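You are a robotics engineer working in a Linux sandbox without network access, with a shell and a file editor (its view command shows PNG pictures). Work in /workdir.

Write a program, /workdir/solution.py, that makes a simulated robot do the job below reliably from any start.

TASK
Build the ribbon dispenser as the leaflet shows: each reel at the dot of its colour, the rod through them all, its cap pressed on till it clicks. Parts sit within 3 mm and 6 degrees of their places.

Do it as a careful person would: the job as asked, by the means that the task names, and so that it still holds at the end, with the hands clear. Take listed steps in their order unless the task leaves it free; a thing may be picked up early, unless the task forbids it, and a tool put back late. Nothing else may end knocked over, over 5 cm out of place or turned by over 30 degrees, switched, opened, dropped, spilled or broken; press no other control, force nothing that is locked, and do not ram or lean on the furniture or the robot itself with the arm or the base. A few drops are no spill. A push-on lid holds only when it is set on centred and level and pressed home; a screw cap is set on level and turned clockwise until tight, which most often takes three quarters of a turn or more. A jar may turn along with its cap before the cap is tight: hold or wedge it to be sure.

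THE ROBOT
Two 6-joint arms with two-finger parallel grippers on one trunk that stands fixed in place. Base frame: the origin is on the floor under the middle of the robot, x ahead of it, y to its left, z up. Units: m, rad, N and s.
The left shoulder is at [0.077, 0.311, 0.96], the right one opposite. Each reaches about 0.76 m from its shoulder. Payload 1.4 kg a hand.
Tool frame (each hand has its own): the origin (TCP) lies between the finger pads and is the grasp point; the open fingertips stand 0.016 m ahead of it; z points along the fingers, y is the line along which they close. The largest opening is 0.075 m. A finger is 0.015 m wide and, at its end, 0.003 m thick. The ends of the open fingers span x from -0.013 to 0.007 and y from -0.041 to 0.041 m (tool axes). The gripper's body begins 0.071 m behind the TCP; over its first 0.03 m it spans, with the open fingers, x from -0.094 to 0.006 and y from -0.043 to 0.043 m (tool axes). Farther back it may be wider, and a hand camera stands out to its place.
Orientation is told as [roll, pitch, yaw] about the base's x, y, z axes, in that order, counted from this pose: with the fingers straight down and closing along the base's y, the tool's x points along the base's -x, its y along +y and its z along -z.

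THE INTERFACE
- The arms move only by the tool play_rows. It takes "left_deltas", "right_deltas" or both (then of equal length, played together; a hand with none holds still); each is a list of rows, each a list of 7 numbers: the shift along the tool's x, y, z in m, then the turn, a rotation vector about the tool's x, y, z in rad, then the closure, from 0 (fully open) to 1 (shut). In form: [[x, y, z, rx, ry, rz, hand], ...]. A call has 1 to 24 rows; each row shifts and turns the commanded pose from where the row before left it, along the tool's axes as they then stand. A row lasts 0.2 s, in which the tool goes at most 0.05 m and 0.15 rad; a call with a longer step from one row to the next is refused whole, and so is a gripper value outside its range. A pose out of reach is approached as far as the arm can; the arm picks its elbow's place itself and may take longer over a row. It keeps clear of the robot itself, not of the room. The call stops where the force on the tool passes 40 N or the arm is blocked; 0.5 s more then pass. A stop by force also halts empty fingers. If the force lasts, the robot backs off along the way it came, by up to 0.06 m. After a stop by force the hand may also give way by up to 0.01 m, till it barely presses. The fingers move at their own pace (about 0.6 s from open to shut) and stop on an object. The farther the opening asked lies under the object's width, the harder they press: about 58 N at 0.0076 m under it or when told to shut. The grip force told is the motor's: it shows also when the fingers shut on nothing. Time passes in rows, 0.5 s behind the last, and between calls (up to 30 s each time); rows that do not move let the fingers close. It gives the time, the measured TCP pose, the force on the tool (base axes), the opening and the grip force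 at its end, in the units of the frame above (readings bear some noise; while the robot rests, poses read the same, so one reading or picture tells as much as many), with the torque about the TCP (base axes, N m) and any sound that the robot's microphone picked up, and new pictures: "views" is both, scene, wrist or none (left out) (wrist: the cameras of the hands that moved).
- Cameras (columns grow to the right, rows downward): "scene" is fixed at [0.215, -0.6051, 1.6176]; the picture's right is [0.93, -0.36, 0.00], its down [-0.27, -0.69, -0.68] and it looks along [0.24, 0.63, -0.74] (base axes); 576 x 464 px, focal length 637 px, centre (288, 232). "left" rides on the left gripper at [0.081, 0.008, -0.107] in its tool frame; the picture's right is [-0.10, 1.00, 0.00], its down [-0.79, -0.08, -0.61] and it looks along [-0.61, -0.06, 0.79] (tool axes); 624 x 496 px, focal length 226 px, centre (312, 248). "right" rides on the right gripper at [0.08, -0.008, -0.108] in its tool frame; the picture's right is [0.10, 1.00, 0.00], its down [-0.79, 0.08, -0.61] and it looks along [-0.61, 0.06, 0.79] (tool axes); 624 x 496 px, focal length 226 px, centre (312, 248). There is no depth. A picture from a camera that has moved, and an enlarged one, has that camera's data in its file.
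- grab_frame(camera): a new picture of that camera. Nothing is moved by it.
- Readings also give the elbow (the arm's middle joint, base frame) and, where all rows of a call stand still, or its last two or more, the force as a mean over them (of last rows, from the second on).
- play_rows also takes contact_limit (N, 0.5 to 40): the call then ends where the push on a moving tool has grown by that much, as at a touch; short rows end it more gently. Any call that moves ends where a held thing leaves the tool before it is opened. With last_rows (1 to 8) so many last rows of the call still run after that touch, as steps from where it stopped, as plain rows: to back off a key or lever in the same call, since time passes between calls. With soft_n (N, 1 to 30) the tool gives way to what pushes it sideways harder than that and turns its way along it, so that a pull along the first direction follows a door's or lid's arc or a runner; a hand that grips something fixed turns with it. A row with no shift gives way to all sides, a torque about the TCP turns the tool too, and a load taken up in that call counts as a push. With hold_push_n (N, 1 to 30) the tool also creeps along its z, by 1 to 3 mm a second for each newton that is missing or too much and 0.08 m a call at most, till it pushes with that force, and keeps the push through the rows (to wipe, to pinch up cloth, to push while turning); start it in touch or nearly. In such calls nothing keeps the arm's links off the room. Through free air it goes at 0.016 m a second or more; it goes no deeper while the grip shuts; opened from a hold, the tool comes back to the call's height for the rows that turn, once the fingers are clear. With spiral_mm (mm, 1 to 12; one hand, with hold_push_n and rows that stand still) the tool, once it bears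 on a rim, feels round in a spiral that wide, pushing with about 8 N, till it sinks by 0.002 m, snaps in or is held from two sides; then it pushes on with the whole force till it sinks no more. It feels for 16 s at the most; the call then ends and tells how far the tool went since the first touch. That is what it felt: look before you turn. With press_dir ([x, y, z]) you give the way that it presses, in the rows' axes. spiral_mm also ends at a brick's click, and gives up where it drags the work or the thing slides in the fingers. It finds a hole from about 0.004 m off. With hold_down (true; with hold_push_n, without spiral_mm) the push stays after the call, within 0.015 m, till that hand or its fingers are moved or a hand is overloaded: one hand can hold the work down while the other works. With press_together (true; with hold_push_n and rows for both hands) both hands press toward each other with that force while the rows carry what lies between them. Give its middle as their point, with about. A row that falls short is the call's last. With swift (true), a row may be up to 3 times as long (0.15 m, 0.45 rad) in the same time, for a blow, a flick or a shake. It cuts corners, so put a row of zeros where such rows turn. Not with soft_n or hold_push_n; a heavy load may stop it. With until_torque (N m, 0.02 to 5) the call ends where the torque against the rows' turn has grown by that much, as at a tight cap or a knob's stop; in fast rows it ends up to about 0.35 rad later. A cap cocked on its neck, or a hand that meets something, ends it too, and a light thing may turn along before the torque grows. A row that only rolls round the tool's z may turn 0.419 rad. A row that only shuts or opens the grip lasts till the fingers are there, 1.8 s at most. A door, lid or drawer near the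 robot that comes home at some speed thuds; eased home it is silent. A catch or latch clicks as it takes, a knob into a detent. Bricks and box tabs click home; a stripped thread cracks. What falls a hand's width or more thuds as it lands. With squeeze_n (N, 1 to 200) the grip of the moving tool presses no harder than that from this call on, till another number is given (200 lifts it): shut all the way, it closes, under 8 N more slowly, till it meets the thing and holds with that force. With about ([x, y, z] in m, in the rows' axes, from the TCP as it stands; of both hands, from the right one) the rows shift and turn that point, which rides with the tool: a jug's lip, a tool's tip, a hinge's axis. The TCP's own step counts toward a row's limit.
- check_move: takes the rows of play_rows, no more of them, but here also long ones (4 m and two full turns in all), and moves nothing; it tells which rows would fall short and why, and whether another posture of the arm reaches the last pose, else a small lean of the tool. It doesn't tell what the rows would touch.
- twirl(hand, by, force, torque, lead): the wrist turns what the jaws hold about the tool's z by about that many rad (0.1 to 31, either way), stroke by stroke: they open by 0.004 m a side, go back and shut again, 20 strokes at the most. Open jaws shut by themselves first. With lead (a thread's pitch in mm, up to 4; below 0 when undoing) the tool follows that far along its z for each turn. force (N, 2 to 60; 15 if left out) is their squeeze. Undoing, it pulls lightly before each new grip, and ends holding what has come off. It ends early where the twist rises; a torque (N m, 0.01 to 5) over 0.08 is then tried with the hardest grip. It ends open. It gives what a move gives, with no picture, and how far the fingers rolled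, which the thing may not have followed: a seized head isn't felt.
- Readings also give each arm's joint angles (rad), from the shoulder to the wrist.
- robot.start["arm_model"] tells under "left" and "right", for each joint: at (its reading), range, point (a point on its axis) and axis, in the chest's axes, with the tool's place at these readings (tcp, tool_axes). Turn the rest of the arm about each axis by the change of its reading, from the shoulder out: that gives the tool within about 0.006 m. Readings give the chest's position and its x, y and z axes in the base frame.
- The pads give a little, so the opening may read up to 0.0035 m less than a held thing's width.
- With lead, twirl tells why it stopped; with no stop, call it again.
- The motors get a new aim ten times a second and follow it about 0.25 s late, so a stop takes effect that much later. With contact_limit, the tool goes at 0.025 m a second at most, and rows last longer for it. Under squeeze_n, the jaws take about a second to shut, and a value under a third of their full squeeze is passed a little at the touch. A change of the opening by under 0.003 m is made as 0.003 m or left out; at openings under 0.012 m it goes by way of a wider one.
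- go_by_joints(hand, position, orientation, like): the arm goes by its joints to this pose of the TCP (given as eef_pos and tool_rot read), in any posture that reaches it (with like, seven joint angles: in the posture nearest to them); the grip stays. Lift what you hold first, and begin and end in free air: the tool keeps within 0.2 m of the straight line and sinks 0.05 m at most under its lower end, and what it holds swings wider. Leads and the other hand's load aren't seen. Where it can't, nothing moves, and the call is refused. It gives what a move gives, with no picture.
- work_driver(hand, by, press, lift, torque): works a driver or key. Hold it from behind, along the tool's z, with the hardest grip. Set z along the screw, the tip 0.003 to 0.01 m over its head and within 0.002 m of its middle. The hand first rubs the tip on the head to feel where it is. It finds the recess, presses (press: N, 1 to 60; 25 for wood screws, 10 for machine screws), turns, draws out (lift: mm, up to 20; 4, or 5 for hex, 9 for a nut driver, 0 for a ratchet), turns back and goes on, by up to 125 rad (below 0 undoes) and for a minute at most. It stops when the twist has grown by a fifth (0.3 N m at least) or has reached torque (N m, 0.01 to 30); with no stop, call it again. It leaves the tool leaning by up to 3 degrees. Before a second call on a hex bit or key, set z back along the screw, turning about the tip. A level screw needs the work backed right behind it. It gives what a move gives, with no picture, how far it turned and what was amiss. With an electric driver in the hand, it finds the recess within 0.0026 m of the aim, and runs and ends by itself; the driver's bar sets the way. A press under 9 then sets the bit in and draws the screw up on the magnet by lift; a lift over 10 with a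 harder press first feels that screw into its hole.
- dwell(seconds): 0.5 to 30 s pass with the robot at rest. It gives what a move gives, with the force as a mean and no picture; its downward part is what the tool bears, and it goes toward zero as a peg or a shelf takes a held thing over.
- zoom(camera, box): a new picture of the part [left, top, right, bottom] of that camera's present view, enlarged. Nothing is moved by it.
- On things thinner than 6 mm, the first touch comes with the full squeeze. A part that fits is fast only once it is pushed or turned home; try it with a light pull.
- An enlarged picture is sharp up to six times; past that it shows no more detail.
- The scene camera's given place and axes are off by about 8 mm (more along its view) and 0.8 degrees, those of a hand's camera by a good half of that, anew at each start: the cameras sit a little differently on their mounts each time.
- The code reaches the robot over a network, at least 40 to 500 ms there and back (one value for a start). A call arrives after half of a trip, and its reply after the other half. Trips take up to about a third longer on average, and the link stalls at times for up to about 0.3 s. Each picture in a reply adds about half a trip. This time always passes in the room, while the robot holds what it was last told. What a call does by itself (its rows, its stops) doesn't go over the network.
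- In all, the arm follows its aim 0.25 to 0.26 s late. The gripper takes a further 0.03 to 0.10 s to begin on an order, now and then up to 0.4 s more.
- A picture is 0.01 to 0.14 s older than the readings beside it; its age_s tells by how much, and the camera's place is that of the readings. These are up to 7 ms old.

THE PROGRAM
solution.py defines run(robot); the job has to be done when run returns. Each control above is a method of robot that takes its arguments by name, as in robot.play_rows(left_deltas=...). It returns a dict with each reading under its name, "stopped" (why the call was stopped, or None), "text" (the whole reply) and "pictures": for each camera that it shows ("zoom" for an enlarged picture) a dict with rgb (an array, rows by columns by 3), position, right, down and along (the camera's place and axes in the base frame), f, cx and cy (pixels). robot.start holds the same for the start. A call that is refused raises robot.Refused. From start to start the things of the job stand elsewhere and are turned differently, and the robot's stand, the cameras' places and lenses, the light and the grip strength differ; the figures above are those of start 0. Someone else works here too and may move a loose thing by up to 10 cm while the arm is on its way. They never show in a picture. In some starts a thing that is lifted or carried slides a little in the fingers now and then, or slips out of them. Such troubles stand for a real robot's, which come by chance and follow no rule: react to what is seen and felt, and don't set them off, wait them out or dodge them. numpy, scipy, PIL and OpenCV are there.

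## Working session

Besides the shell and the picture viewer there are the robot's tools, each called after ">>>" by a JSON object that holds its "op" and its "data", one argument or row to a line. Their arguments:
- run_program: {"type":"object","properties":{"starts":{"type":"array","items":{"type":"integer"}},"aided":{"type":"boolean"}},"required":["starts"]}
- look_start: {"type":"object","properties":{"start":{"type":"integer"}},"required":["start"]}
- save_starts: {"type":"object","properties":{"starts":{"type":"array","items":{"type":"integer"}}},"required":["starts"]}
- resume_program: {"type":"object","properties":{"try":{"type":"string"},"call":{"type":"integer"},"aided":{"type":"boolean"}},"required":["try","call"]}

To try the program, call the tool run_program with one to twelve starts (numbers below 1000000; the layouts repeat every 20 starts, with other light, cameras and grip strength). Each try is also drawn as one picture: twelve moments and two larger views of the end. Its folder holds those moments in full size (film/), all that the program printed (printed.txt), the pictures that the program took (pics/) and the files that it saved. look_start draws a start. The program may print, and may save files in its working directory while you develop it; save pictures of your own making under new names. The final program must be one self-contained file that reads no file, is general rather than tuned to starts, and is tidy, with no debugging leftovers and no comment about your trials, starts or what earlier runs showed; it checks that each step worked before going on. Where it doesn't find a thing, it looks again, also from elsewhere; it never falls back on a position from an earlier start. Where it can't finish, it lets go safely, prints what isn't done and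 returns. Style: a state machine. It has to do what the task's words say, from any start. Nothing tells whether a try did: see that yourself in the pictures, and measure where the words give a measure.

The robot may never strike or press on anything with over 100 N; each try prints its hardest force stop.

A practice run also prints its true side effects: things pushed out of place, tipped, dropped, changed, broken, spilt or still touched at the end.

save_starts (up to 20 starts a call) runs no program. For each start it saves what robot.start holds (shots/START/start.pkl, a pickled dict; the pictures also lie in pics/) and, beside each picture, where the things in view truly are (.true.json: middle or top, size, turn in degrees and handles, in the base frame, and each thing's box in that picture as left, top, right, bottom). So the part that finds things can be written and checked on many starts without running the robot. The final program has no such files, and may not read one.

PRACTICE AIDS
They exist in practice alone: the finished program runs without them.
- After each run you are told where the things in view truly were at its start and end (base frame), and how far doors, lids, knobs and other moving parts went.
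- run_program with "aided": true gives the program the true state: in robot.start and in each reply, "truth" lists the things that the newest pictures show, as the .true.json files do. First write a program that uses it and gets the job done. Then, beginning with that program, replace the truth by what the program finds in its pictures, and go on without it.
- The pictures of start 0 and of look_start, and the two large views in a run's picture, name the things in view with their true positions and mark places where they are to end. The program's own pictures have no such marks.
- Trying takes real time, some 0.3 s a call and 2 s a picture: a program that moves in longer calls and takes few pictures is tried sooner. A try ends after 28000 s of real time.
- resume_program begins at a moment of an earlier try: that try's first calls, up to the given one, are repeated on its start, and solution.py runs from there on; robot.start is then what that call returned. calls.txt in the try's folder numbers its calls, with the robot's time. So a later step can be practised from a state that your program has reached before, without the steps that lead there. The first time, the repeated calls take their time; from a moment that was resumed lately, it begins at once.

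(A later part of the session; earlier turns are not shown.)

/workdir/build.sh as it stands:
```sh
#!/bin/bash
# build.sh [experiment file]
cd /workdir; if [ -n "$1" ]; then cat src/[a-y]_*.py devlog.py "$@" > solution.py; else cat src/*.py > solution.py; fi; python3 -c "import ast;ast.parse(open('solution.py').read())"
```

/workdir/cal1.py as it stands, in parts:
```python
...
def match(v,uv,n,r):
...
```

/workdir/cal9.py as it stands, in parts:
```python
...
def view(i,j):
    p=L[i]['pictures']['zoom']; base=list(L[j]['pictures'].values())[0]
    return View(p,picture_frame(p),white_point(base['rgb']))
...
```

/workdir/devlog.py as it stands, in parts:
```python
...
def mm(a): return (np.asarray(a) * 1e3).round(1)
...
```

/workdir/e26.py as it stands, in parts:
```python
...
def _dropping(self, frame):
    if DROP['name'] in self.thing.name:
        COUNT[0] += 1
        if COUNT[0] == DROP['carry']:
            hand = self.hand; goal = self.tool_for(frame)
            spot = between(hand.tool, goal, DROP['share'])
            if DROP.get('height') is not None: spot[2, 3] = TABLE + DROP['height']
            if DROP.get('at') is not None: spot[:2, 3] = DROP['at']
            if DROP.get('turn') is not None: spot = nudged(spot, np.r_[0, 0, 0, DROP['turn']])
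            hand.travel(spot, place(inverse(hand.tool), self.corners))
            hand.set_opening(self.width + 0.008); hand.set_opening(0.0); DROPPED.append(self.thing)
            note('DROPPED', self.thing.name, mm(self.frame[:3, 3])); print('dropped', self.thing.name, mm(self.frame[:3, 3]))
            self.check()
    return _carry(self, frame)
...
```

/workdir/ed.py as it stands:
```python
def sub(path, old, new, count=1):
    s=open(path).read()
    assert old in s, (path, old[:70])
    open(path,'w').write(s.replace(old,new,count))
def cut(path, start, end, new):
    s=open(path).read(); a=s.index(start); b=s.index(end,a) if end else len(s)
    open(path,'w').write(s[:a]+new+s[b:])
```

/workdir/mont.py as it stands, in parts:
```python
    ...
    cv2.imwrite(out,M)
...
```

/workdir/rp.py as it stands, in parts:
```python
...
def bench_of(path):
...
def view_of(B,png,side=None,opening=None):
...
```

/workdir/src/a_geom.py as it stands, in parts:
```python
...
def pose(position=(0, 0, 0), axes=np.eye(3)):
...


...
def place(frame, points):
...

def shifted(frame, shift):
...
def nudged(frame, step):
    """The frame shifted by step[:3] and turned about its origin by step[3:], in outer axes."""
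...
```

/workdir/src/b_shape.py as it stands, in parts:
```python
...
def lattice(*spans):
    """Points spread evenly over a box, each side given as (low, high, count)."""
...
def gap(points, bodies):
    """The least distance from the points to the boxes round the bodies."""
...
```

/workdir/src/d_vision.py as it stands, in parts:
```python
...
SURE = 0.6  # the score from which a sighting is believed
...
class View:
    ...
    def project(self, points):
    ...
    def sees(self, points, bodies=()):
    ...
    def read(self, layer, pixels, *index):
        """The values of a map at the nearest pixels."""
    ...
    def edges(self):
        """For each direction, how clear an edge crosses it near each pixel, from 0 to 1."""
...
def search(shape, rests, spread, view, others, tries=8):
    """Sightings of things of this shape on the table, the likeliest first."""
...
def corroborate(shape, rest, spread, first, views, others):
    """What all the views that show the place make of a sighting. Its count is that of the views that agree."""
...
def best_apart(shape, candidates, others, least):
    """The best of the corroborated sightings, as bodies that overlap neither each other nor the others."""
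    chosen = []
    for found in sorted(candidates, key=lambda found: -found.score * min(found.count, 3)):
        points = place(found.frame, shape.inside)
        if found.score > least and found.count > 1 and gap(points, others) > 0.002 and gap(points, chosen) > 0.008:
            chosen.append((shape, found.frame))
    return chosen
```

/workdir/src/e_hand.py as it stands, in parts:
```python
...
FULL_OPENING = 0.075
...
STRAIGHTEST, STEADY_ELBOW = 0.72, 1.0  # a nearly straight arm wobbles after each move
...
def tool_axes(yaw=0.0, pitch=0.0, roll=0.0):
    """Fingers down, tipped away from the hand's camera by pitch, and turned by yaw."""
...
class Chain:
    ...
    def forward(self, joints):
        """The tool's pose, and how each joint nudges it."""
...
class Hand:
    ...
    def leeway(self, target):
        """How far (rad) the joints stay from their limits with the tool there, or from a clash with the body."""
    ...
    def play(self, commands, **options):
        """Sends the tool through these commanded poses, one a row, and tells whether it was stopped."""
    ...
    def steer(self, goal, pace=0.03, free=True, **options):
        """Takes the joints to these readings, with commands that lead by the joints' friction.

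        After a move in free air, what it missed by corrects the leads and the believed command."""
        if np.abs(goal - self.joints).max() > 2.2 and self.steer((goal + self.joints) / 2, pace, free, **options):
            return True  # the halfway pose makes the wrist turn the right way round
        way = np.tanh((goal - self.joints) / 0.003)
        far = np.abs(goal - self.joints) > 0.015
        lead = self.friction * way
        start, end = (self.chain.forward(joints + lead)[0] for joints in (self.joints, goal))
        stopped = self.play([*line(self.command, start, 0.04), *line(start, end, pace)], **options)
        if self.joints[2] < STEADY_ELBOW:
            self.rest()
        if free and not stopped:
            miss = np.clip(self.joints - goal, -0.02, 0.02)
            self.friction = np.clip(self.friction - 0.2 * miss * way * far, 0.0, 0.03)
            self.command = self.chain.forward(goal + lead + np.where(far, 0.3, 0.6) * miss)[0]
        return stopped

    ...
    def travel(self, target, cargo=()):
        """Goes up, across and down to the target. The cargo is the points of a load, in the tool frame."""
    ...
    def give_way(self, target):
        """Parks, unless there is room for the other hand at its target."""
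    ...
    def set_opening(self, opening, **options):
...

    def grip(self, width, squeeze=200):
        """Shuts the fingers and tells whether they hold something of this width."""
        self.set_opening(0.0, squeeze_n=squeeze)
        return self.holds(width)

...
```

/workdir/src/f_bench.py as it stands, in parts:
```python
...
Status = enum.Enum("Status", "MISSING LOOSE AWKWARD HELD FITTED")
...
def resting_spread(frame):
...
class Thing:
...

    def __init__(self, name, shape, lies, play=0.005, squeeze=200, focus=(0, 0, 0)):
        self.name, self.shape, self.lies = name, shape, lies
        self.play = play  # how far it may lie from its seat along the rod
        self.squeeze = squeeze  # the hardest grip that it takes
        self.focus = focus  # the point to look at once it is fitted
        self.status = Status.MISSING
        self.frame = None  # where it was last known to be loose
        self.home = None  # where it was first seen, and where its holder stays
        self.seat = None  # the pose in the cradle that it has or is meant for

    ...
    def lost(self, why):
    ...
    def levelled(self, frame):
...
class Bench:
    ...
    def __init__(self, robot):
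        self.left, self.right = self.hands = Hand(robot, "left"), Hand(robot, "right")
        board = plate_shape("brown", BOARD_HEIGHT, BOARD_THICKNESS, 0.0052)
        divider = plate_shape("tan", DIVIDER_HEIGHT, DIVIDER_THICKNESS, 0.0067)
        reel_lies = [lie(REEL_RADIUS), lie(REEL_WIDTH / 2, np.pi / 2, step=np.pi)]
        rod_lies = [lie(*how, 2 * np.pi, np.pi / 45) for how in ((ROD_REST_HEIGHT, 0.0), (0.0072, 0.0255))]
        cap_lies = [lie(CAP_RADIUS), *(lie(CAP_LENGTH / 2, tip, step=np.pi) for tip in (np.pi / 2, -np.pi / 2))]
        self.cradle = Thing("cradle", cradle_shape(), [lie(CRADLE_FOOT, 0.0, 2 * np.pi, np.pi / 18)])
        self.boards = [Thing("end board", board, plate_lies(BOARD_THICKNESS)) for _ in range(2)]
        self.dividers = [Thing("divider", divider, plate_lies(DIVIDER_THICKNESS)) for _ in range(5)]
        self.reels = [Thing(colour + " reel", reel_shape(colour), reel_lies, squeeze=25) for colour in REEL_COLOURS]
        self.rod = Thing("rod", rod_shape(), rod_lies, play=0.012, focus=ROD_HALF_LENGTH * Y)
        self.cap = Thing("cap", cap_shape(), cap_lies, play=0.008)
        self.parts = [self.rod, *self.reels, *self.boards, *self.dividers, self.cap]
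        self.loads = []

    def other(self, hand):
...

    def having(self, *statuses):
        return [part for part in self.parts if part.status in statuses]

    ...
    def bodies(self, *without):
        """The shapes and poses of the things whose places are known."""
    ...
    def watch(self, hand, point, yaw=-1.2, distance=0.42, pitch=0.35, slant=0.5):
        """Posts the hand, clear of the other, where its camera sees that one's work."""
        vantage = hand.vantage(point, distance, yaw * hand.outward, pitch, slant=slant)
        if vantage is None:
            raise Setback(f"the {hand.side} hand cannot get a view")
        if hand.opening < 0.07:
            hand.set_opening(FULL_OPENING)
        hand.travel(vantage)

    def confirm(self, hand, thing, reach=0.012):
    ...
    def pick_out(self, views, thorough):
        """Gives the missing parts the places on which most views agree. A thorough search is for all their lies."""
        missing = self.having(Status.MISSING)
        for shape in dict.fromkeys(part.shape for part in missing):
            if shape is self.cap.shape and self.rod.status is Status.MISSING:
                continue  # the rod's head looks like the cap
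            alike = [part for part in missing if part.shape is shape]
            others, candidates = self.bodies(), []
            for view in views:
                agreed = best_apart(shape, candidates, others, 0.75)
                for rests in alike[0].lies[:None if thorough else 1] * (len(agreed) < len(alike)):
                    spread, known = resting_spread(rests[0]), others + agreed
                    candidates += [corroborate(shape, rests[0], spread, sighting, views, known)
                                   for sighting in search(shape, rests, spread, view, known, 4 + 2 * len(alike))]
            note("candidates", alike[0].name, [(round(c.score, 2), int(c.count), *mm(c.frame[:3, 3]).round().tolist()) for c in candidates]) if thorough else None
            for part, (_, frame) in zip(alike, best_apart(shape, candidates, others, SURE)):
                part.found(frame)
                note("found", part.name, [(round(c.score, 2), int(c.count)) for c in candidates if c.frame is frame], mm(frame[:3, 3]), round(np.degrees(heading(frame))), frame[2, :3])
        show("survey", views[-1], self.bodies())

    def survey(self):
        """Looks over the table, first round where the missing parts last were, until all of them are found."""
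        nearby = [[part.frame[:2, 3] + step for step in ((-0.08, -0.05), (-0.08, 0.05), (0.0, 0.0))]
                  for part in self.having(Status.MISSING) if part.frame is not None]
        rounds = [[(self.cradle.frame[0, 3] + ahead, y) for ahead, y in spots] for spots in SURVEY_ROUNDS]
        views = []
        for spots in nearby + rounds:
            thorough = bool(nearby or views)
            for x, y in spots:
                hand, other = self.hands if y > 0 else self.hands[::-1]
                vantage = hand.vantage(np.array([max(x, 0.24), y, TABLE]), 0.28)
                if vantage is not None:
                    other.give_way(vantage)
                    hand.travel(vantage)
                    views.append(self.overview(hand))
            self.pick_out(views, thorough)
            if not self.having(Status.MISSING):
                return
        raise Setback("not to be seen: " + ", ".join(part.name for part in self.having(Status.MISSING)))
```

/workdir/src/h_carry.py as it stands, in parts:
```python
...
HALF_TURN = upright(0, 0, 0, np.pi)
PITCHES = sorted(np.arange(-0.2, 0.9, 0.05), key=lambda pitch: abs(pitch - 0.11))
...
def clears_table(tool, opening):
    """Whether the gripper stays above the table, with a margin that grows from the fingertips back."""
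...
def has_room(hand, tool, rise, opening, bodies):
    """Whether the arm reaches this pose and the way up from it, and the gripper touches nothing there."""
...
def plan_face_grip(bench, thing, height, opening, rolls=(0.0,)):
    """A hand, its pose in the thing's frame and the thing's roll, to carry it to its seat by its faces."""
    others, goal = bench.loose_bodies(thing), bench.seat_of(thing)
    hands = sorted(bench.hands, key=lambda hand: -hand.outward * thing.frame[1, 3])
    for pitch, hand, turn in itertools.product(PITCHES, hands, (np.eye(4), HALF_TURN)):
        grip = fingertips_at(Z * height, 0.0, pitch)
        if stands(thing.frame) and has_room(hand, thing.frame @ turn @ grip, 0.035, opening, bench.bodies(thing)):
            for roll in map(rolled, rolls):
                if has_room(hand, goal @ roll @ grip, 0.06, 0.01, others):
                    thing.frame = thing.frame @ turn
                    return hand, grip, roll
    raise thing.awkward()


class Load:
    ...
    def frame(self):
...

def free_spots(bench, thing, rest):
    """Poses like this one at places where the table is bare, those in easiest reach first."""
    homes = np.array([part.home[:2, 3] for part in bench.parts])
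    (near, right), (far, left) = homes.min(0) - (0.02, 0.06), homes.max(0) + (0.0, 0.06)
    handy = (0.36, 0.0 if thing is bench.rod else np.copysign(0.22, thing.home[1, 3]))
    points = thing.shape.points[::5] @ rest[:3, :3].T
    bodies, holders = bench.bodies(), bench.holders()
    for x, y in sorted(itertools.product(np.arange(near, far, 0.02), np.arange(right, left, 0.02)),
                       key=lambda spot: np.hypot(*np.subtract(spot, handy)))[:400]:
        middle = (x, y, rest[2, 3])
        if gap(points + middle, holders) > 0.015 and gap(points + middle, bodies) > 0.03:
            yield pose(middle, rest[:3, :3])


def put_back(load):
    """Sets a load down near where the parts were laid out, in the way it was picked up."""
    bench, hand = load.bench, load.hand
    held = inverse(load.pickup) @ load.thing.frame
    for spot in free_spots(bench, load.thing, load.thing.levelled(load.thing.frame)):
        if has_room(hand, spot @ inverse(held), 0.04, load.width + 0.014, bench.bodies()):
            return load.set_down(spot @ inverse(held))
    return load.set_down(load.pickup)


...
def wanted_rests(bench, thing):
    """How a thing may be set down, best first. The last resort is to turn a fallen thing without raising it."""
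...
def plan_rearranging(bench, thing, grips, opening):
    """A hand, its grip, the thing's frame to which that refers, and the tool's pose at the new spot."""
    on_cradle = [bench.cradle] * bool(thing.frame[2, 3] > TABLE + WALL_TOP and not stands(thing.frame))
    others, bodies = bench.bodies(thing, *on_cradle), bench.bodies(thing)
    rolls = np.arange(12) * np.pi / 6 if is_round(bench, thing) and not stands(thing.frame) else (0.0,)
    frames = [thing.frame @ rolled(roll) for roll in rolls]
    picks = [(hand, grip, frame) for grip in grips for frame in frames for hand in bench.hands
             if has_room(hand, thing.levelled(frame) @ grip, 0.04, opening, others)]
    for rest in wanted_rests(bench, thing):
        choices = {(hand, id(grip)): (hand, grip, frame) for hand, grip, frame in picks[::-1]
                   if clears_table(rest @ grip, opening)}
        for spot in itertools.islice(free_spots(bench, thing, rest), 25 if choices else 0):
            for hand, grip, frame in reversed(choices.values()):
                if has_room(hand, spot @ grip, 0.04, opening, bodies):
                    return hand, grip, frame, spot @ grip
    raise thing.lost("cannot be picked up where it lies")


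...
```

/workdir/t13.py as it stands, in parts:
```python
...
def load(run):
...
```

>>> {"op": "resume_program", "data": {
  "try": "041_start28",
  "call": 527
}}

```text
start 28: the program ran to its end; ended at 926 s after 107 calls; force stops 0; side effects: none; picture: runs/046_start28/film.png
truly, at the start (base frame, m): dispenser cradle middle [0.416, 0.002, 0.755], turned 87.0 degrees; end board middle [0.44, 0.19, 0.773], turned -90.0 degrees; end board middle [0.44, -0.19, 0.773], turned -90.0 degrees; divider middle [0.255, -0.19, 0.767], turned -90.0 degrees; divider middle [0.255, -0.245, 0.767], turned -90.0 degrees; divider middle [0.255, -0.3, 0.767], turned -90.0 degrees; divider middle [0.35, -0.22, 0.767], turned -90.0 degrees; divider middle [0.35, -0.275, 0.767], turned -90.0 degrees; red satin reel middle [0.35, 0.252, 0.765], turned 180.0 degrees; orange satin reel middle [0.255, 0.19, 0.765], turned 180.0 degrees; yellow satin reel middle [0.35, 0.314, 0.765], turned 180.0 degrees; green satin reel middle [0.255, 0.314, 0.765], turned 180.0 degrees; blue satin reel middle [0.35, 0.19, 0.765], turned 180.0 degrees; purple satin reel middle [0.255, 0.252, 0.765], turned 180.0 degrees; reel rod middle [0.255, 0.005, 0.756], turned -90.0 degrees; rod cap middle [0.44, -0.28, 0.749], turned 90.0 degrees
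truly, at the end (base frame, m): dispenser cradle middle [0.355, -0.009, 0.755], turned -88.0 degrees; end board middle [0.351, 0.095, 0.787], turned -88.0 degrees; end board middle [0.358, -0.113, 0.787], turned -88.0 degrees; divider middle [0.356, -0.077, 0.781], turned -88.0 degrees; divider middle [0.355, -0.043, 0.781], turned -88.0 degrees; divider middle [0.355, -0.009, 0.781], turned -88.0 degrees; divider middle [0.354, 0.026, 0.781], turned -88.0 degrees; divider middle [0.352, 0.06, 0.781], turned -88.0 degrees; red satin reel middle [0.352, 0.077, 0.783], turned -178.0 degrees; orange satin reel middle [0.353, 0.043, 0.782], turned -91.0 degrees; yellow satin reel middle [0.354, 0.011, 0.783], turned -178.0 degrees; green satin reel middle [0.355, -0.026, 0.783], turned 2.0 degrees; blue satin reel middle [0.356, -0.058, 0.783], turned 2.0 degrees; purple satin reel middle [0.357, -0.096, 0.783], turned 2.0 degrees; reel rod middle [0.355, -0.004, 0.782], turned -178.0 degrees; rod cap middle [0.359, -0.13, 0.782], turned -178.0 degrees
resume 041_start28 fit_cap_527 0.0082
dropped cap [ 421.8 -236.2  849.2]
fit_cap 556 the cap has slipped out of the fingers
The dispenser is built.
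end 634 194
```

```bash
cd /workdir && for r in 045_start34 046_start28; do grep -v "^\[[0-9]*\] \(left\|right\) \|sink\|STATE\|close view\|  low \|hover\|\] in \|     left\|     right\|force\|offset" runs/$r/notes.txt | sed 's/np.float64//g' | cut -c1-180 | head -36; echo; done
```

```text
[486] ===== fit_rod 0
[490] inspect rod 0.98 186 [ 1.9  1.8 -1.1  3.1  0.5 -1. ]
[494] taken [-0.7  1.7  0.7 -4.1 -0.8  0. ] [ 0.  -0.2  0.1  0.   0.  -0. ] 0.019
[498] REPLY play_rows heard: thud ['heard']
[499] DROPPED rod [342.7  98.3 859.6]
[499] SETBACK the rod has slipped out of the fingers
[499] ===== recover 16
[501] ===== find_parts 19
[509] candidates rod [((0.91), 3, 336.0, 97.0, 756.0), ((0.96), 3, 339.0, 99.0, 747.0)]
[509] found rod [((0.96), 3)] [339.1  99.2 747.2] 0 [0.   0.03 1.  ]
[509] ===== fit_rod 31
[513] inspect rod 0.99 186 [ 1.6  0.8 -0.8  4.  -0.2  1.3]
[515] felt 2.0 seen -0.8
[517] taken [ 0.1  0.6 -0.2 -1.5 -1.2  2.4] [-1.9  0.1  2.9 -1.9 13.   4.6] 0.019
[529] measure 0.96 387 [ 4.  -3.  -6.  20.8 -0.3  2.7]
[535] measure 0.86 411 [-1.  -1.3 -0.8  1.4 -0.  -1. ]
[539] poised [  0.7 237.9  -0.1] [-2.7  2.8  2.7] [ 2.9  1.6 -2.2] 0.019

[527] ===== fit_cap 0
[531] inspect cap 0.94 100 [ 0.8 -1.2  4.3  0.2  0.  13.8]
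[531] bore 1 0.0068492796 0.07473572
[535] inspect cap 0.92 93 [ 0.2 -0.2 -3.5 -2.6 -0.9 -1.7]
[537] felt 3.3 seen 0.8
[542] taken [ 0.8  0.4 -0.6 -0.4 -1.9 -2.9] [ 0.1  0.7 -0.  -0.   0.   1. ] 0.0176
[552] taken [-1.  -0.6  1.6  1.2 -5.3  4.4] [ 0.5 -0.2 -0.3  2.  -1.7 -0.9] 0.019
[555] REPLY play_rows heard: thud ['heard']
[556] DROPPED cap [ 421.8 -236.2  849.2]
[556] SETBACK the cap has slipped out of the fingers
[556] ===== recover 46
[564] ===== find_parts 60
[570] candidates cap [((0.71), 2, 654.0, -12.0, 749.0), ((0.77), 2, 676.0, 31.0, 749.0), ((0.98), 3, 427.0, -231.0, 749.0), ((0.32), 1, 680.0, 31.0, 749.0), ((0.71), 2, 663.0, -8.0
[570] found cap [((0.98), 3)] [ 426.7 -230.7  749. ] -1 [-0. -0.  1.]
[570] ===== fit_cap 69
[573] inspect cap 0.79 100 [-1.   2.5  5.4  0.3  0.5 -9.3]
[573] bore 1 0.005191685 0.093951315
[577] inspect cap 0.94 93 [ 0.9 -4.3 -5.9 -7.6 -1.7 24.4]
[580] felt 3.6 seen -0.5
[584] taken [ 0.3  0.3 -0.8  0.  -3.2 -3.7] [-0.  -0.1 -0.2  0.1 -1.8  1. ] 0.0176
[592] taken [-1.   0.4 -0.6 -0.1  0.5 -2.2] [-0.4  0.  -0.5 -2.  -2.5 -0.4] 0.019
[596] measure 0.94 53 [-0.3  2.6 -0.5 -2.3 -0.   2.3]
[596] cap at [  0.2 -29.5   0.3] [-1.1 -0.5  1.8]
[596] rod at [-0.6  2.4 -1.3]
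[601] measure 0.98 49 [ 0.2 -0.6 -2.2 -3.2 -0.1  0.2]
[601] cap at [-0.2 -1.3 -0.5] [ 3.6 -1.9 -3. ]
[601] rod at [-0.6  2.4 -1.3]
[605] REPLY play_rows heard: snap ['heard']
[612] ===== centre_rod 160
[615] end rod 0.1 0.4134351412455241
[618] end cap -0.2 0.5380548954010009
[618] ends [ 0.1 -0.2]
[618] ===== finish 170
```

```bash
cd /workdir
python3 - <<'E'
import glob,re,collections
S=collections.defaultdict(list)
for f in glob.glob('runs/041_*/notes.txt'):
    for l in open(f):
        m=re.match(r'\[\d+\] found (.*?) \[\(np.float64\(([\d.]+)\), (\d+)\)',l)
        if m: S[m.group(1).split()[-1]].append((float(m.group(2)),int(m.group(3))))
for k,v in S.items():
    print(k,len(v),'low scores',sorted(v)[:6],'low counts',sorted(v,key=lambda x:x[::-1])[:6])
E
python3 mont.py v/m.png 3 0.7 runs/042_start44/ov003_survey.jpg runs/042_start44/ov004_end_board.jpg runs/042_start44/ov016_survey.jpg
```

```text
rod 12 low scores [(0.87, 6), (0.87, 6), (0.89, 5), (0.9, 4), (0.91, 6), (0.91, 7)] low counts [(0.93, 3), (0.9, 4), (0.89, 5), (0.95, 5), (0.87, 6), (0.87, 6)]
reel 72 low scores [(0.7, 2), (0.75, 2), (0.75, 4), (0.75, 4), (0.75, 5), (0.75, 5)] low counts [(0.7, 2), (0.75, 2), (0.76, 2), (0.77, 2), (0.78, 2), (0.78, 2)]
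board 24 low scores [(0.77, 6), (0.78, 5), (0.78, 5), (0.78, 6), (0.78, 6), (0.79, 5)] low counts [(0.86, 3), (0.89, 4), (0.78, 5), (0.78, 5), (0.79, 5), (0.81, 5)]
divider 60 low scores [(0.77, 5), (0.8, 2), (0.81, 3), (0.81, 4), (0.81, 5), (0.81, 5)] low counts [(0.8, 2), (0.82, 2), (0.84, 2), (0.84, 2), (0.85, 2), (0.86, 2)]
cap 14 low scores [(0.9, 3), (0.93, 3), (0.97, 5), (0.97, 6), (0.97, 6), (0.98, 6)] low counts [(0.9, 3), (0.93, 3), (0.97, 5), (0.99, 5), (0.99, 5), (0.99, 5)]
```

View /workdir/v/m.png

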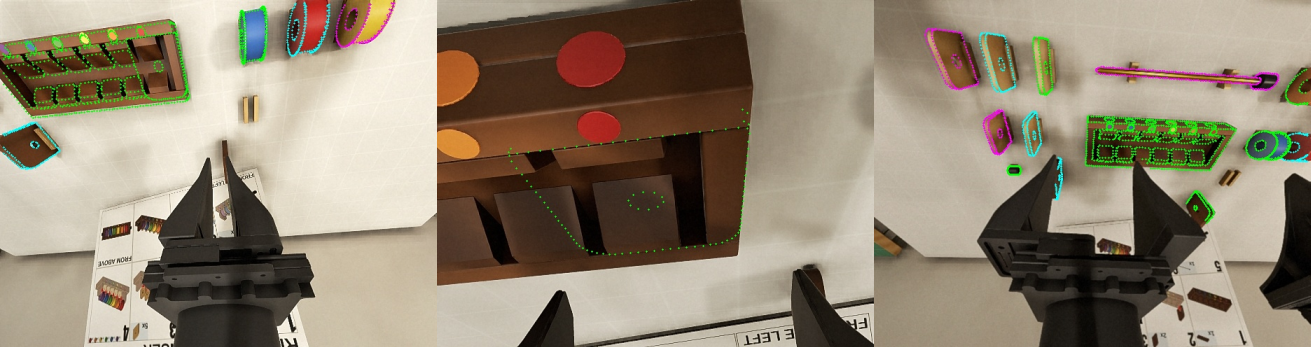

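```bash
cd /workdir && cat >> rp.py <<'E'
def frames_of(d,lo,hi):
    calls=[int(l.split()[0]) for l in open(d+'/calls.txt') if l.strip().endswith('grab_frame')]
    pics=sorted([p for p in glob.glob(d+'/pics/*.png') if not p.endswith(('zoom.png','scene.png')) and not p.split('/')[-1].startswith('000')],key=lambda p:int(p.split('/')[-1].split('_')[0]))
    calls=calls[len(calls)-len(pics):]
    return [p for c,p in zip(calls,pics) if lo<=c<=hi]
E
cat > t34.py <<'E'
from rp import *
def busy(shape,frame,view,others):
    low,high=shape.bounds
    side=np.sign((view.frame[:3,3]-frame[:3,3])@frame[:3,1])
    pts=np.array(lattice((-0.021,0.021,8),(side*high[1],)*2+(1,),(low[2]+0.008,high[2]-0.008,8)))
    pts=place(frame,pts[np.hypot(pts[:,0],pts[:,2])>0.012]); pts=pts[view.sees(pts,others)]
    if len(pts)<5: return None
    return round(float(view.read(view.edges.max(0),view.project(pts)).mean()),2)
for d,st,kind,spans in (('runs/042_start44','state_recover_158.pkl','boards',[(164,169),(178,183)]),('runs/043_start46','state_recover_213.pkl','dividers',[(219,224)])):
    B=bench_of(d+'/'+st); part=[p for p in getattr(B,kind) if p.status is Status.MISSING][0]
    for lo,hi in spans:
        views=[view_of(B,p,opening=0.014) for p in frames_of(d,lo,hi)]
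        others=B.bodies()
        for v in views:
            for rests in part.lies:
                sp=resting_spread(rests[0])
                for s in search(part.shape,rests,sp,v,others,6):
                    c=corroborate(part.shape,rests[0],sp,s,views,others)
                    if c.count: print(d[-2:],mm(c.frame[:3,3]).round(),round(c.score,2),c.count,'busy',busy(part.shape,s.frame,v,others))
        for p in B.having(Status.LOOSE):
            if p.shape is part.shape: print('  true',[busy(p.shape,p.frame,v,B.bodies(p)) for v in views])
E
python3 t34.py
```

```text
44 [357.  97. 774.] 0.46 2 busy 0.37
44 [342. -78. 774.] 0.2 1 busy 0.37
44 [355.  44. 774.] 0.4 1 busy 0.37
44 [355. 104. 774.] 0.43 2 busy 0.39
44 [355. 104. 774.] 0.43 2 busy 0.26
  true [0.25, 0.25, 0.24]
44 [354. -78. 774.] 0.66 3 busy 0.43
44 [363.  94. 774.] 0.43 2 busy 0.44
44 [355.  97. 774.] 0.61 2 busy 0.45
44 [354. -77. 774.] 0.65 3 busy 0.45
44 [347. -84. 774.] 0.6 2 busy 0.34
44 [354.  94. 774.] 0.46 2 busy 0.35
44 [363. -21. 774.] 0.37 1 busy 0.34
44 [354.  39. 774.] 0.6 2 busy 0.35
  true [0.41, 0.29, 0.31]
46 [370. -42. 773.] 0.82 3 busy 0.15
46 [368. -45. 773.] 0.65 3 busy 0.2
46 [293.   3. 769.] 0.47 1 busy 0.66
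46 [292.  54. 769.] 0.49 1 busy 0.62
46 [289.  92. 769.] 0.25 1 busy 0.7
46 [368. -45. 773.] 0.65 3 busy 0.13
  true [0.35, 0.26, 0.38]
  true [0.49, 0.29, 0.32]
  true [0.39, 0.29, 0.33]
  true [0.33, 0.28, 0.28]
```

```bash
cd /workdir && grep -l -i "slip\|left the\|leaves" runs/0[23]*/notes.txt runs/041*/notes.txt | tr '\n' ' '; echo; tail -12 runs/031_start15/notes.txt | cut -c1-260; tail -14 runs/031_start15/calls.txt | tr '\n' ';'; echo; cat runs/041_*/notes.txt | grep inspect | awk '{for(i=3;i<=NF;i++) if ($i ~ /^[01]\.[0-9]+$/) {print $(i-1), $i; break}}' | sort -k2 -n | head -14 | tr '\n' ';'
```

```text
runs/031_start15/notes.txt 
[413] ===== fit_dividers 787
[413] ===== fit_reels 787
[413] STATE fit_reels
[420] inspect orange reel 0.92 169 [ 3.  -0.3 -2.5 -0.8 -0.1 -9.5]
[423] taken [-0.1  0.1 -0.3  1.8  0.1  0.3] [-1.2  0.2 -1.6 -2.6  2.5  1.7] 0.0237
[428] close view left 0.91 476 [-0.7 -0.3 -1.7 -4.3  8.3 -1.4]
[429]    hover [ 0.4 -0.6 52.2  1.4 -1.  -5.9]
[430]    low [-0.5 -0.1 40.6  3.8  1.9  0.4] 41.3 [ 0.4 -0.4  1.4]
[431]    low [-0.4 -0.5 30.6  1.6  0.2  0.2] 30.8 [-1.2  0.5  1.2]
[432] REPLY play_rows stopped in row 3 (left hand): the held thing left the tool; the commanded pose is now the measured one ['stopped in row 3 (left hand)']
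[432] SETBACK the orange reel has slipped out of the fingers
[432] STATE setback
422 605.6 s play_rows;423 607.6 s play_rows;424 609.0 s play_rows;425 610.8 s play_rows;426 612.8 s play_rows;427 613.8 s play_rows;428 613.8 s zoom;429 615.5 s play_rows;430 616.7 s play_rows;431 617.9 s play_rows;432 619.8 s play_rows;433 619.9 s grab_frame;434 620.0 s grab_frame;435 620.1 s grab_frame;
cradle 0.02;cradle 0.04;cradle 0.07;cradle 0.15;reel 0.71;rod 0.75;cap 0.8;cradle 0.83;cap 0.84;cap 0.84;cap 0.85;cap 0.85;cradle 0.85;cradle 0.85;
```

```bash
cd /workdir && python3 - <<'E'
from ed import *
sub('src/d_vision.py','''    """The best of the corroborated sightings, as bodies that overlap neither each other nor the others."""
    chosen = []
    for found in sorted(candidates, key=lambda found: -found.score * min(found.count, 3)):
        points = place(found.frame, shape.inside)
        if found.score > least and found.count > 1 and gap(points, others) > 0.002 and gap(points, chosen) > 0.008:
''','''    """The best of the corroborated sightings, as bodies that overlap neither each other nor the others.

    Against a thing of the same colour edges are easily mistaken, so a sighting there must be clearer."""
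    chosen, alike = [], [body for body in others if body[0].colour == shape.colour]
    for found in sorted(candidates, key=lambda found: -found.score * min(found.count, 3)):
        points = place(found.frame, shape.inside)
        clear = found.count > 1 and found.score > least + 0.13 * (gap(points, alike) < 0.01)
        if clear and gap(points, others) > 0.002 and gap(points, chosen) > 0.008:
''')
sub('src/f_bench.py','def __init__(self, name, shape, lies, play=0.005, squeeze=200, focus=(0, 0, 0)):','def __init__(self, name, shape, lies, sure=SURE, play=0.005, squeeze=200, focus=(0, 0, 0)):')
sub('src/f_bench.py','''        self.play = play ''','''        self.sure = sure  # the score that tells it from its look-alikes, such as the leaflet's print
        self.play = play ''')
sub('src/f_bench.py','cap_lies, play=0.008)','cap_lies, sure=0.82, play=0.008)')
sub('src/f_bench.py','agreed = best_apart(shape, candidates, others, 0.75)','agreed = best_apart(shape, candidates, others, max(0.75, alike[0].sure))')
sub('src/f_bench.py','best_apart(shape, candidates, others, SURE)','best_apart(shape, candidates, others, alike[0].sure)')
sub('src/f_bench.py','''        if hand.opening < 0.07:
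            hand.set_opening(FULL_OPENING)
        hand.travel(vantage)
''','''        hand.open_wide()
        hand.travel(vantage)
''')
sub('src/f_bench.py','''                    other.give_way(vantage)
                    hand.travel(vantage)
''','''                    other.give_way(vantage)
                    hand.travel(vantage)
                    hand.open_wide()
''')
sub('src/e_hand.py','''    def grip(self''','''    def open_wide(self):
        """Takes the fingers out of the camera's way."""
        if self.closure > 0.1:
            self.set_opening(FULL_OPENING)

    def grip(self''')
sub('src/k_cap.py','''            hand.set_opening(FULL_OPENING)
''','''            hand.open_wide()
''')
sub('src/h_carry.py','''def free_spots(bench, thing, rest):
    """Poses like this one at places where the table is bare, those in easiest reach first."""''','''def free_spots(bench, hand, thing, rest):
    """Poses like this one at places where the table is bare, those in the hand's easiest reach first."""''')
sub('src/h_carry.py','np.copysign(0.22, thing.home[1, 3]))','0.22 * hand.outward)')
sub('src/h_carry.py','free_spots(bench, load.thing,','free_spots(bench, hand, load.thing,')
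cut('src/h_carry.py','    picks = [(hand, grip, frame)','    raise thing.lost("cannot be picked','''    picks = {hand: [(grip, frame) for grip in grips for frame in frames
                    if has_room(hand, thing.levelled(frame) @ grip, 0.04, opening, others)] for hand in bench.hands}
    for rest, hand in itertools.product(wanted_rests(bench, thing), bench.nearest_hands(thing)):
        choices = [(grip, frame) for grip, frame in picks[hand] if clears_table(rest @ grip, opening)]
        for spot in itertools.islice(free_spots(bench, hand, thing, rest), 25 if choices else 0):
            for grip, frame in choices:
                if has_room(hand, spot @ grip, 0.04, opening, bodies):
                    return hand, grip, frame, spot @ grip
''')
sub('src/h_carry.py','''    hands = sorted(bench.hands, key=lambda hand: -hand.outward * thing.frame[1, 3])
    for pitch, hand, turn in itertools.product(PITCHES, hands, (np.eye(4), HALF_TURN)):''','''    for pitch, hand, turn in itertools.product(PITCHES, bench.nearest_hands(thing), (np.eye(4), HALF_TURN)):''')
sub('src/f_bench.py','''    def having(self''','''    def nearest_hands(self, thing):
        return self.hands if thing.frame[1, 3] > 0 else self.hands[::-1]

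    def having(self''')
E
cat > x.py <<'E'
CASES = {
 '041_start44 fit_board_143': dict(name='board', share=0.0, at=(0.50, 0.26), height=0.10, turn=(0.8, 0, 0.5)),
 '041_start46 fit_divider_199': dict(name='divider', share=0.0, at=(0.33, -0.07), height=0.10, turn=(-0.8, 0, 0.0)),
 '041_start49 fit_reel_350': dict(name='reel', share=0.0, at=(0.46, 0.17), height=0.09, turn=(0.9, 0, 0.0)),
 '041_start34 fit_rod_486': dict(name='rod', share=0.0, at=(0.33, 0.10), height=0.12, turn=(0, 0, -0.25)),
 '041_start28 fit_cap_527': dict(name='cap', share=0.0, height=0.05, at=(0.37, -0.3), turn=(0.9, 0, 0), on=True),
}
E
./build.sh e26.py x.py
```

```text
(no output)
```

>>> {"op": "resume_program", "data": {
  "try": "041_start44",
  "call": 143
}}

```text
start 44: the program ran to its end; ended at 897 s after 484 calls; force stops 0; side effects: none; picture: runs/047_start44/film.png
truly, at the start (base frame, m): dispenser cradle middle [0.391, 0.021, 0.755], turned 77.0 degrees; end board middle [0.44, 0.24, 0.773], turned -90.0 degrees; end board middle [0.44, -0.14, 0.773], turned -90.0 degrees; divider middle [0.255, -0.14, 0.767], turned -90.0 degrees; divider middle [0.255, -0.195, 0.767], turned -90.0 degrees; divider middle [0.255, -0.25, 0.767], turned -90.0 degrees; divider middle [0.35, -0.17, 0.767], turned -90.0 degrees; divider middle [0.35, -0.225, 0.767], turned -90.0 degrees; red satin reel middle [0.35, 0.302, 0.765], turned 180.0 degrees; orange satin reel middle [0.255, 0.24, 0.765], turned 180.0 degrees; yellow satin reel middle [0.35, 0.364, 0.765], turned 180.0 degrees; green satin reel middle [0.255, 0.364, 0.765], turned 180.0 degrees; blue satin reel middle [0.35, 0.24, 0.765], turned 180.0 degrees; purple satin reel middle [0.255, 0.302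, 0.765], turned 180.0 degrees; reel rod middle [0.255, 0.055, 0.756], turned -90.0 degrees; rod cap middle [0.44, -0.23, 0.749], turned 90.0 degrees
truly, at the end (base frame, m): dispenser cradle middle [0.358, 0.026, 0.755], turned -92.0 degrees; end board middle [0.362, 0.131, 0.787], turned -92.0 degrees; end board middle [0.354, -0.078, 0.787], turned -92.0 degrees; divider middle [0.356, -0.043, 0.781], turned -92.0 degrees; divider middle [0.357, -0.008, 0.781], turned -92.0 degrees; divider middle [0.358, 0.026, 0.781], turned -92.0 degrees; divider middle [0.36, 0.06, 0.781], turned -92.0 degrees; divider middle [0.361, 0.095, 0.781], turned -92.0 degrees; red satin reel middle [0.361, 0.112, 0.783], turned 178.0 degrees; orange satin reel middle [0.36, 0.077, 0.782], turned -90.0 degrees; yellow satin reel middle [0.359, 0.044, 0.782], turned -90.0 degrees; green satin reel middle [0.358, 0.009, 0.783], turned 178.0 degrees; blue satin reel middle [0.356, -0.025, 0.783], turned -2.0 degrees; purple satin reel middle [0.355, -0.061, 0.783], turned 178.0 degrees; reel rod middle [0.358, 0.031, 0.782], turned -2.0 degrees; rod cap middle [0.353, -0.095, 0.782], turned 177.0 degrees
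resume 041_start44 fit_board_143 0.0048
fit_board 154 the left hand cannot reach its goal
The dispenser is built.
end 627 696
```

>>> {"op": "resume_program", "data": {
  "try": "041_start49",
  "call": 350
}}

```text
start 49: the program ran to its end; ended at 1106 s after 316 calls; force stops 0; side effects: none; picture: runs/048_start49/film.png
truly, at the start (base frame, m): dispenser cradle middle [0.463, 0.055, 0.755], turned 106.0 degrees; end board middle [0.44, 0.24, 0.773], turned -90.0 degrees; end board middle [0.44, -0.14, 0.773], turned -90.0 degrees; divider middle [0.255, -0.14, 0.767], turned -90.0 degrees; divider middle [0.255, -0.195, 0.767], turned -90.0 degrees; divider middle [0.255, -0.25, 0.767], turned -90.0 degrees; divider middle [0.35, -0.17, 0.767], turned -90.0 degrees; divider middle [0.35, -0.225, 0.767], turned -90.0 degrees; red satin reel middle [0.35, 0.302, 0.765], turned 180.0 degrees; orange satin reel middle [0.255, 0.24, 0.765], turned 180.0 degrees; yellow satin reel middle [0.35, 0.364, 0.765], turned 180.0 degrees; green satin reel middle [0.255, 0.364, 0.765], turned 180.0 degrees; blue satin reel middle [0.35, 0.24, 0.765], turned 180.0 degrees; purple satin reel middle [0.255, 0.302, 0.765], turned 180.0 degrees; reel rod middle [0.255, 0.055, 0.756], turned -90.0 degrees; rod cap middle [0.44, -0.23, 0.749], turned 90.0 degrees
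truly, at the end (base frame, m): dispenser cradle middle [0.36, 0.028, 0.755], turned -91.0 degrees; end board middle [0.361, 0.133, 0.787], turned -91.0 degrees; end board middle [0.358, -0.076, 0.787], turned -91.0 degrees; divider middle [0.359, -0.04, 0.781], turned -91.0 degrees; divider middle [0.36, -0.006, 0.781], turned -91.0 degrees; divider middle [0.36, 0.029, 0.781], turned -91.0 degrees; divider middle [0.36, 0.063, 0.781], turned -91.0 degrees; divider middle [0.361, 0.097, 0.781], turned -91.0 degrees; red satin reel middle [0.361, 0.114, 0.783], turned -1.0 degrees; orange satin reel middle [0.361, 0.081, 0.783], turned 179.0 degrees; yellow satin reel middle [0.36, 0.047, 0.783], turned 179.0 degrees; green satin reel middle [0.36, 0.013, 0.783], turned 179.0 degrees; blue satin reel middle [0.359, -0.025, 0.783], turned 179.0 degrees; purple satin reel middle [0.359, -0.057, 0.783], turned 179.0 degrees; reel rod middle [0.36, 0.033, 0.782], turned 179.0 degrees; rod cap middle [0.358, -0.093, 0.782], turned 0.0 degrees
resume 041_start49 fit_reel_350 0.0035
fit_reel 364 the left hand cannot reach its goal
The dispenser is built.
end 666 512
```

>>> {"op": "resume_program", "data": {
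  "try": "041_start28",
  "call": 527
}}

```text
start 28: the program ran to its end; ended at 961 s after 125 calls; force stops 0; side effects: none; picture: runs/049_start28/film.png
truly, at the start (base frame, m): dispenser cradle middle [0.416, 0.002, 0.755], turned 87.0 degrees; end board middle [0.44, 0.19, 0.773], turned -90.0 degrees; end board middle [0.44, -0.19, 0.773], turned -90.0 degrees; divider middle [0.255, -0.19, 0.767], turned -90.0 degrees; divider middle [0.255, -0.245, 0.767], turned -90.0 degrees; divider middle [0.255, -0.3, 0.767], turned -90.0 degrees; divider middle [0.35, -0.22, 0.767], turned -90.0 degrees; divider middle [0.35, -0.275, 0.767], turned -90.0 degrees; red satin reel middle [0.35, 0.252, 0.765], turned 180.0 degrees; orange satin reel middle [0.255, 0.19, 0.765], turned 180.0 degrees; yellow satin reel middle [0.35, 0.314, 0.765], turned 180.0 degrees; green satin reel middle [0.255, 0.314, 0.765], turned 180.0 degrees; blue satin reel middle [0.35, 0.19, 0.765], turned 180.0 degrees; purple satin reel middle [0.255, 0.252, 0.765], turned 180.0 degrees; reel rod middle [0.255, 0.005, 0.756], turned -90.0 degrees; rod cap middle [0.44, -0.28, 0.749], turned 90.0 degrees
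truly, at the end (base frame, m): dispenser cradle middle [0.355, -0.009, 0.755], turned -89.0 degrees; end board middle [0.352, 0.095, 0.787], turned -89.0 degrees; end board middle [0.358, -0.113, 0.787], turned -88.0 degrees; divider middle [0.356, -0.077, 0.781], turned -89.0 degrees; divider middle [0.356, -0.043, 0.781], turned -89.0 degrees; divider middle [0.355, -0.009, 0.781], turned -89.0 degrees; divider middle [0.354, 0.026, 0.781], turned -89.0 degrees; divider middle [0.353, 0.06, 0.781], turned -88.0 degrees; red satin reel middle [0.353, 0.077, 0.783], turned -179.0 degrees; orange satin reel middle [0.354, 0.043, 0.782], turned -108.0 degrees; yellow satin reel middle [0.354, 0.011, 0.783], turned -179.0 degrees; green satin reel middle [0.355, -0.026, 0.783], turned 1.0 degrees; blue satin reel middle [0.356, -0.058, 0.783], turned 1.0 degrees; purple satin reel middle [0.357, -0.096, 0.783], turned 1.0 degrees; reel rod middle [0.356, -0.003, 0.782], turned -179.0 degrees; rod cap middle [0.359, -0.129, 0.782], turned 180.0 degrees
resume 041_start28 fit_cap_527 0.0082
fit_cap 556 the right hand was stopped on its way
recover 562 the right hand was stopped on its way
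recover 564 the right hand was stopped on its way
recover 566 the right hand was stopped on its way
The dispenser is built.
end 652 203
```

```bash
cd /workdir && grep -v "^\[[0-9]*\] \(left\|right\) \|sink\|STATE\|close view\|  low \|hover\|\] in \|     left\|     right\|force\|offset" runs/049_start28/notes.txt | sed 's/np.float64//g' | cut -c1-250 | sed -n 7,32p; for r in 047_start44 048_start49; do grep -A1 "touch" runs/$r/notes.txt;  grep "found" runs/$r/notes.txt; done
```

```text
[553] taken [ 0.4  0.8 -0.1 -1.8  3.4  2.5] [ 0.  -0.2 -0.3 -1.  -4.2 -1.3] 0.019
[555] REPLY play_rows right hand out of reach, approached as far as the arm can: row 9 (row 9: joint 4 at its end (1 is at the shoulder); short by 0.004 m and 0.052 rad) []
[556] REPLY play_rows right hand out of reach, approached as far as the arm can: row 7 (row 7: joint 4 at its end (1 is at the shoulder); short by 0.008 m and 0.017 rad) | the right forearm leant on something, up to 49 N | stopped in row 8 (right han
[556] SETBACK the right hand was stopped on its way
[556] ===== recover 48
[562] REPLY play_rows right hand out of reach, approached as far as the arm can: row 3 (row 3: joint 4 at its end (1 is at the shoulder); short by 0.02 m and 0.0 rad) ['stops so far']
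[562] SETBACK the right hand was stopped on its way
[562] ===== recover 58
[564] REPLY play_rows right hand out of reach, approached as far as the arm can: row 2 (row 2: joint 4 at its end (1 is at the shoulder); short by 0.009 m and 0.0 rad) ['stops so far']
[564] SETBACK the right hand was stopped on its way
[564] ===== recover 60
[566] REPLY play_rows right hand out of reach, approached as far as the arm can: row 2 (row 2: joint 4 at its end (1 is at the shoulder); short by 0.009 m and 0.0 rad) ['stops so far']
[566] SETBACK the right hand was stopped on its way
[566] ===== recover 62
[568] REPLY play_rows right hand out of reach, approached as far as the arm can: row 2 (row 2: joint 4 at its end (1 is at the shoulder); short by 0.011 m and 0.0 rad) ['stops so far']
[571] touch [ 2.2  2.8  1.2 19.3 -3.3 -8. ]
[575] let go [ 0.   0.   2.5  0.5  0.8 -2.9]
[581] ===== find_parts 84
[588] candidates cap [((0.98), 3, 359.0, -167.0, 749.0), ((0.54), 2, 664.0, -142.0, 749.0), ((0.65), 2, 658.0, -143.0, 749.0), ((0.64), 2, 651.0, -142.0, 749.0), (0.0, 0, 333.0, -114.0, 749.0), ((0.53), 2, 664.0, -143.0, 750.0), ((0.18), 0, 653.0, -1
[588] found cap [((0.98), 3)] [ 358.6 -167.4  749. ] -1 [-0. -0.  1.]
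[588] ===== fit_cap 93
[590] inspect cap 0.81 98 [ -0.1  -3.1   4.5   0.6  -0.2 -24.9]
[590] bore -1 0.10691281 0.10718067
[595] inspect cap 0.97 93 [ 0.4  3.3 -4.3  2.3 -0.8 31.7]
[599] felt 5.0 seen 0.2
[602] taken [ 0.  -0.5  0.6  3.5 -7.  -1.6] [-0.6  0.5 -0.5 -0.   1.7  2. ] 0.0176
[158] touch [ 0.1 -0.5 -2.5  0.4  2.  -0.2]
[158] let go [ 0.1 -0.5 -2.5  0.4  2.  -0.2]
[172] found end board [(np.float64(0.95), 3)] [358.4 157.9 768.7] 2 [-0.  0.  1.]
[368] touch [ 0.6  0.1 -3.7  1.  -4.9 -0.1]
[368] let go [ 0.6  0.1 -3.7  1.  -4.9 -0.1]
[382] found orange reel [(np.float64(0.8), 3)] [422.6 211.3 764.5] 1 [-0. -0.  1.]
```

```bash
cd /workdir && grep -h "REPLY" runs/041_*/notes.txt | grep -v "heard" | sed 's/^\[[0-9]*\] //' | cut -c1-200 | sort | uniq -c | sort -rn | head; grep -h "heard" runs/041_*/notes.txt | sed 's/^\[[0-9]*\] //' | sort | uniq -c; grep -h "\[556\] REPLY" runs/049_start28/notes.txt
```

```text
     12 REPLY play_rows heard: snap ['heard']
[556] REPLY play_rows right hand out of reach, approached as far as the arm can: row 7 (row 7: joint 4 at its end (1 is at the shoulder); short by 0.008 m and 0.017 rad) | the right forearm leant on something, up to 49 N | stopped in row 8 (right hand): the arm was blocked; the commanded pose is now the measured one ['the right forearm leant on something, up to 49 N', 'stops so far', 'stopped in row 8 (right hand)']
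```

```bash
cd /workdir && python3 - <<'E'
from ed import *
sub('src/e_hand.py','''        if self.joints[2] < STEADY_ELBOW:
''','''        if stopped and free and not self.reply["stopped"]:  # the straight way leads out of reach
            path = np.linspace(self.joints, goal + lead, int(np.abs(goal - self.joints).sum() / 0.06) + 2)
            stopped = self.play([self.chain.forward(joints)[0] for joints in path[1:]], **options)
        if self.joints[2] < STEADY_ELBOW:
''')
sub('e26.py','''            hand.travel(spot,''','''            print('leeway', hand.leeway(spot), hand.leeway(shifted(spot, 0.05 * Z)))
            hand.travel(spot,''')
E
cat > t35.py <<'E'
from rp import *
B=bench_of('runs/041_start44/state_fit_board_143.pkl')
for h,at,yaw,pitch in ((B.left,(0.36,0.18),0,0.3),(B.left,(0.42,0.18),0,0.3),(B.right,(0.43,-0.15),0,0.3),(B.right,(0.35,-0.3),-1.57,-0.55)):
    print(h.side,at,[round(h.leeway(nudged(pose((*at,0.84),tool_axes(yaw,pitch)),np.array([0,0,0,r,0,0]))),2) for r in (-1,-.8,-.6,-.4,.4,.6,.8,1)])
E
python3 t35.py
```

```text
left (0.36, 0.18) [np.float64(0.54), np.float64(0.56), np.float64(0.57), np.float64(0.63), np.float64(0.6), np.float64(0.52), np.float64(0.5), np.float64(0.29)]
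left (0.42, 0.18) [np.float64(0.54), np.float64(0.75), np.float64(0.96), np.float64(1.02), np.float64(0.73), np.float64(0.62), np.float64(0.47), np.float64(0.27)]
right (0.43, -0.15) [-1.0, np.float64(-0.08), np.float64(0.18), np.float64(0.39), np.float64(1.01), np.float64(1.06), np.float64(0.86), np.float64(0.67)]
right (0.35, -0.3) [np.float64(0.27), np.float64(0.41), np.float64(0.52), np.float64(0.63), np.float64(0.43), np.float64(0.25), np.float64(-0.02), np.float64(-0.41)]
```

```bash
cd /workdir && cat > x.py <<'E'
CASES = {
 '041_start44 fit_board_143': dict(name='board', share=0.0, at=(0.43, 0.19), height=0.075, turn=(-0.6, 0, 0.0)),
 '041_start46 fit_divider_199': dict(name='divider', share=0.0, at=(0.30, -0.14), height=0.075, turn=(0.6, 0, 0.0)),
 '041_start49 fit_reel_350': dict(name='reel', share=0.0, at=(0.43, 0.18), height=0.07, turn=(-0.9, 0, 0.0)),
 '041_start34 fit_rod_486': dict(name='rod', share=0.0, at=(0.30, 0.14), height=0.08, turn=(0, 0, -0.3)),
 '041_start28 fit_cap_527': dict(name='cap', share=0.0, height=0.04, at=(0.35, -0.32), turn=(-1.0, 0, 0), on=True),
}
E
./build.sh e26.py x.py
```

```text
(no output)
```

>>> {"op": "resume_program", "data": {
  "try": "041_start44",
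  "call": 143
}}

```text
start 44: the program ran to its end; ended at 300 s after 31 calls; force stops 0; side effects: none; picture: runs/050_start44/film.png
truly, at the start (base frame, m): dispenser cradle middle [0.391, 0.021, 0.755], turned 77.0 degrees; end board middle [0.44, 0.24, 0.773], turned -90.0 degrees; end board middle [0.44, -0.14, 0.773], turned -90.0 degrees; divider middle [0.255, -0.14, 0.767], turned -90.0 degrees; divider middle [0.255, -0.195, 0.767], turned -90.0 degrees; divider middle [0.255, -0.25, 0.767], turned -90.0 degrees; divider middle [0.35, -0.17, 0.767], turned -90.0 degrees; divider middle [0.35, -0.225, 0.767], turned -90.0 degrees; red satin reel middle [0.35, 0.302, 0.765], turned 180.0 degrees; orange satin reel middle [0.255, 0.24, 0.765], turned 180.0 degrees; yellow satin reel middle [0.35, 0.364, 0.765], turned 180.0 degrees; green satin reel middle [0.255, 0.364, 0.765], turned 180.0 degrees; blue satin reel middle [0.35, 0.24, 0.765], turned 180.0 degrees; purple satin reel middle [0.255, 0.302, 0.765], turned 180.0 degrees; reel rod middle [0.255, 0.055, 0.756], turned -90.0 degrees; rod cap middle [0.44, -0.23, 0.749], turned 90.0 degrees
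truly, at the end (base frame, m): dispenser cradle middle [0.358, 0.026, 0.755], turned -92.0 degrees; end board middle [0.363, 0.13, 0.787], turned -92.0 degrees; end board middle [0.44, -0.14, 0.773], turned -90.0 degrees; divider middle [0.255, -0.14, 0.767], turned -90.0 degrees; divider middle [0.255, -0.195, 0.767], turned -90.0 degrees; divider middle [0.255, -0.25, 0.767], turned -90.0 degrees; divider middle [0.35, -0.17, 0.767], turned -90.0 degrees; divider middle [0.35, -0.225, 0.767], turned -90.0 degrees; red satin reel middle [0.35, 0.302, 0.765], turned 180.0 degrees; orange satin reel middle [0.255, 0.24, 0.765], turned 180.0 degrees; yellow satin reel middle [0.35, 0.364, 0.765], turned 180.0 degrees; green satin reel middle [0.255, 0.364, 0.765], turned 180.0 degrees; blue satin reel middle [0.35, 0.24, 0.765], turned 180.0 degrees; purple satin reel middle [0.255, 0.302, 0.765], turned 180.0 degrees; reel rod middle [0.255, 0.055, 0.756], turned -90.0 degrees; rod cap middle [0.44, -0.23, 0.749], turned 90.0 degrees
resume 041_start44 fit_board_143 0.0048
leeway 0.7807214694320876 0.6196091827606199
dropped end board [428.2 167.7 783. ]
stopped at choose_step 174
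```

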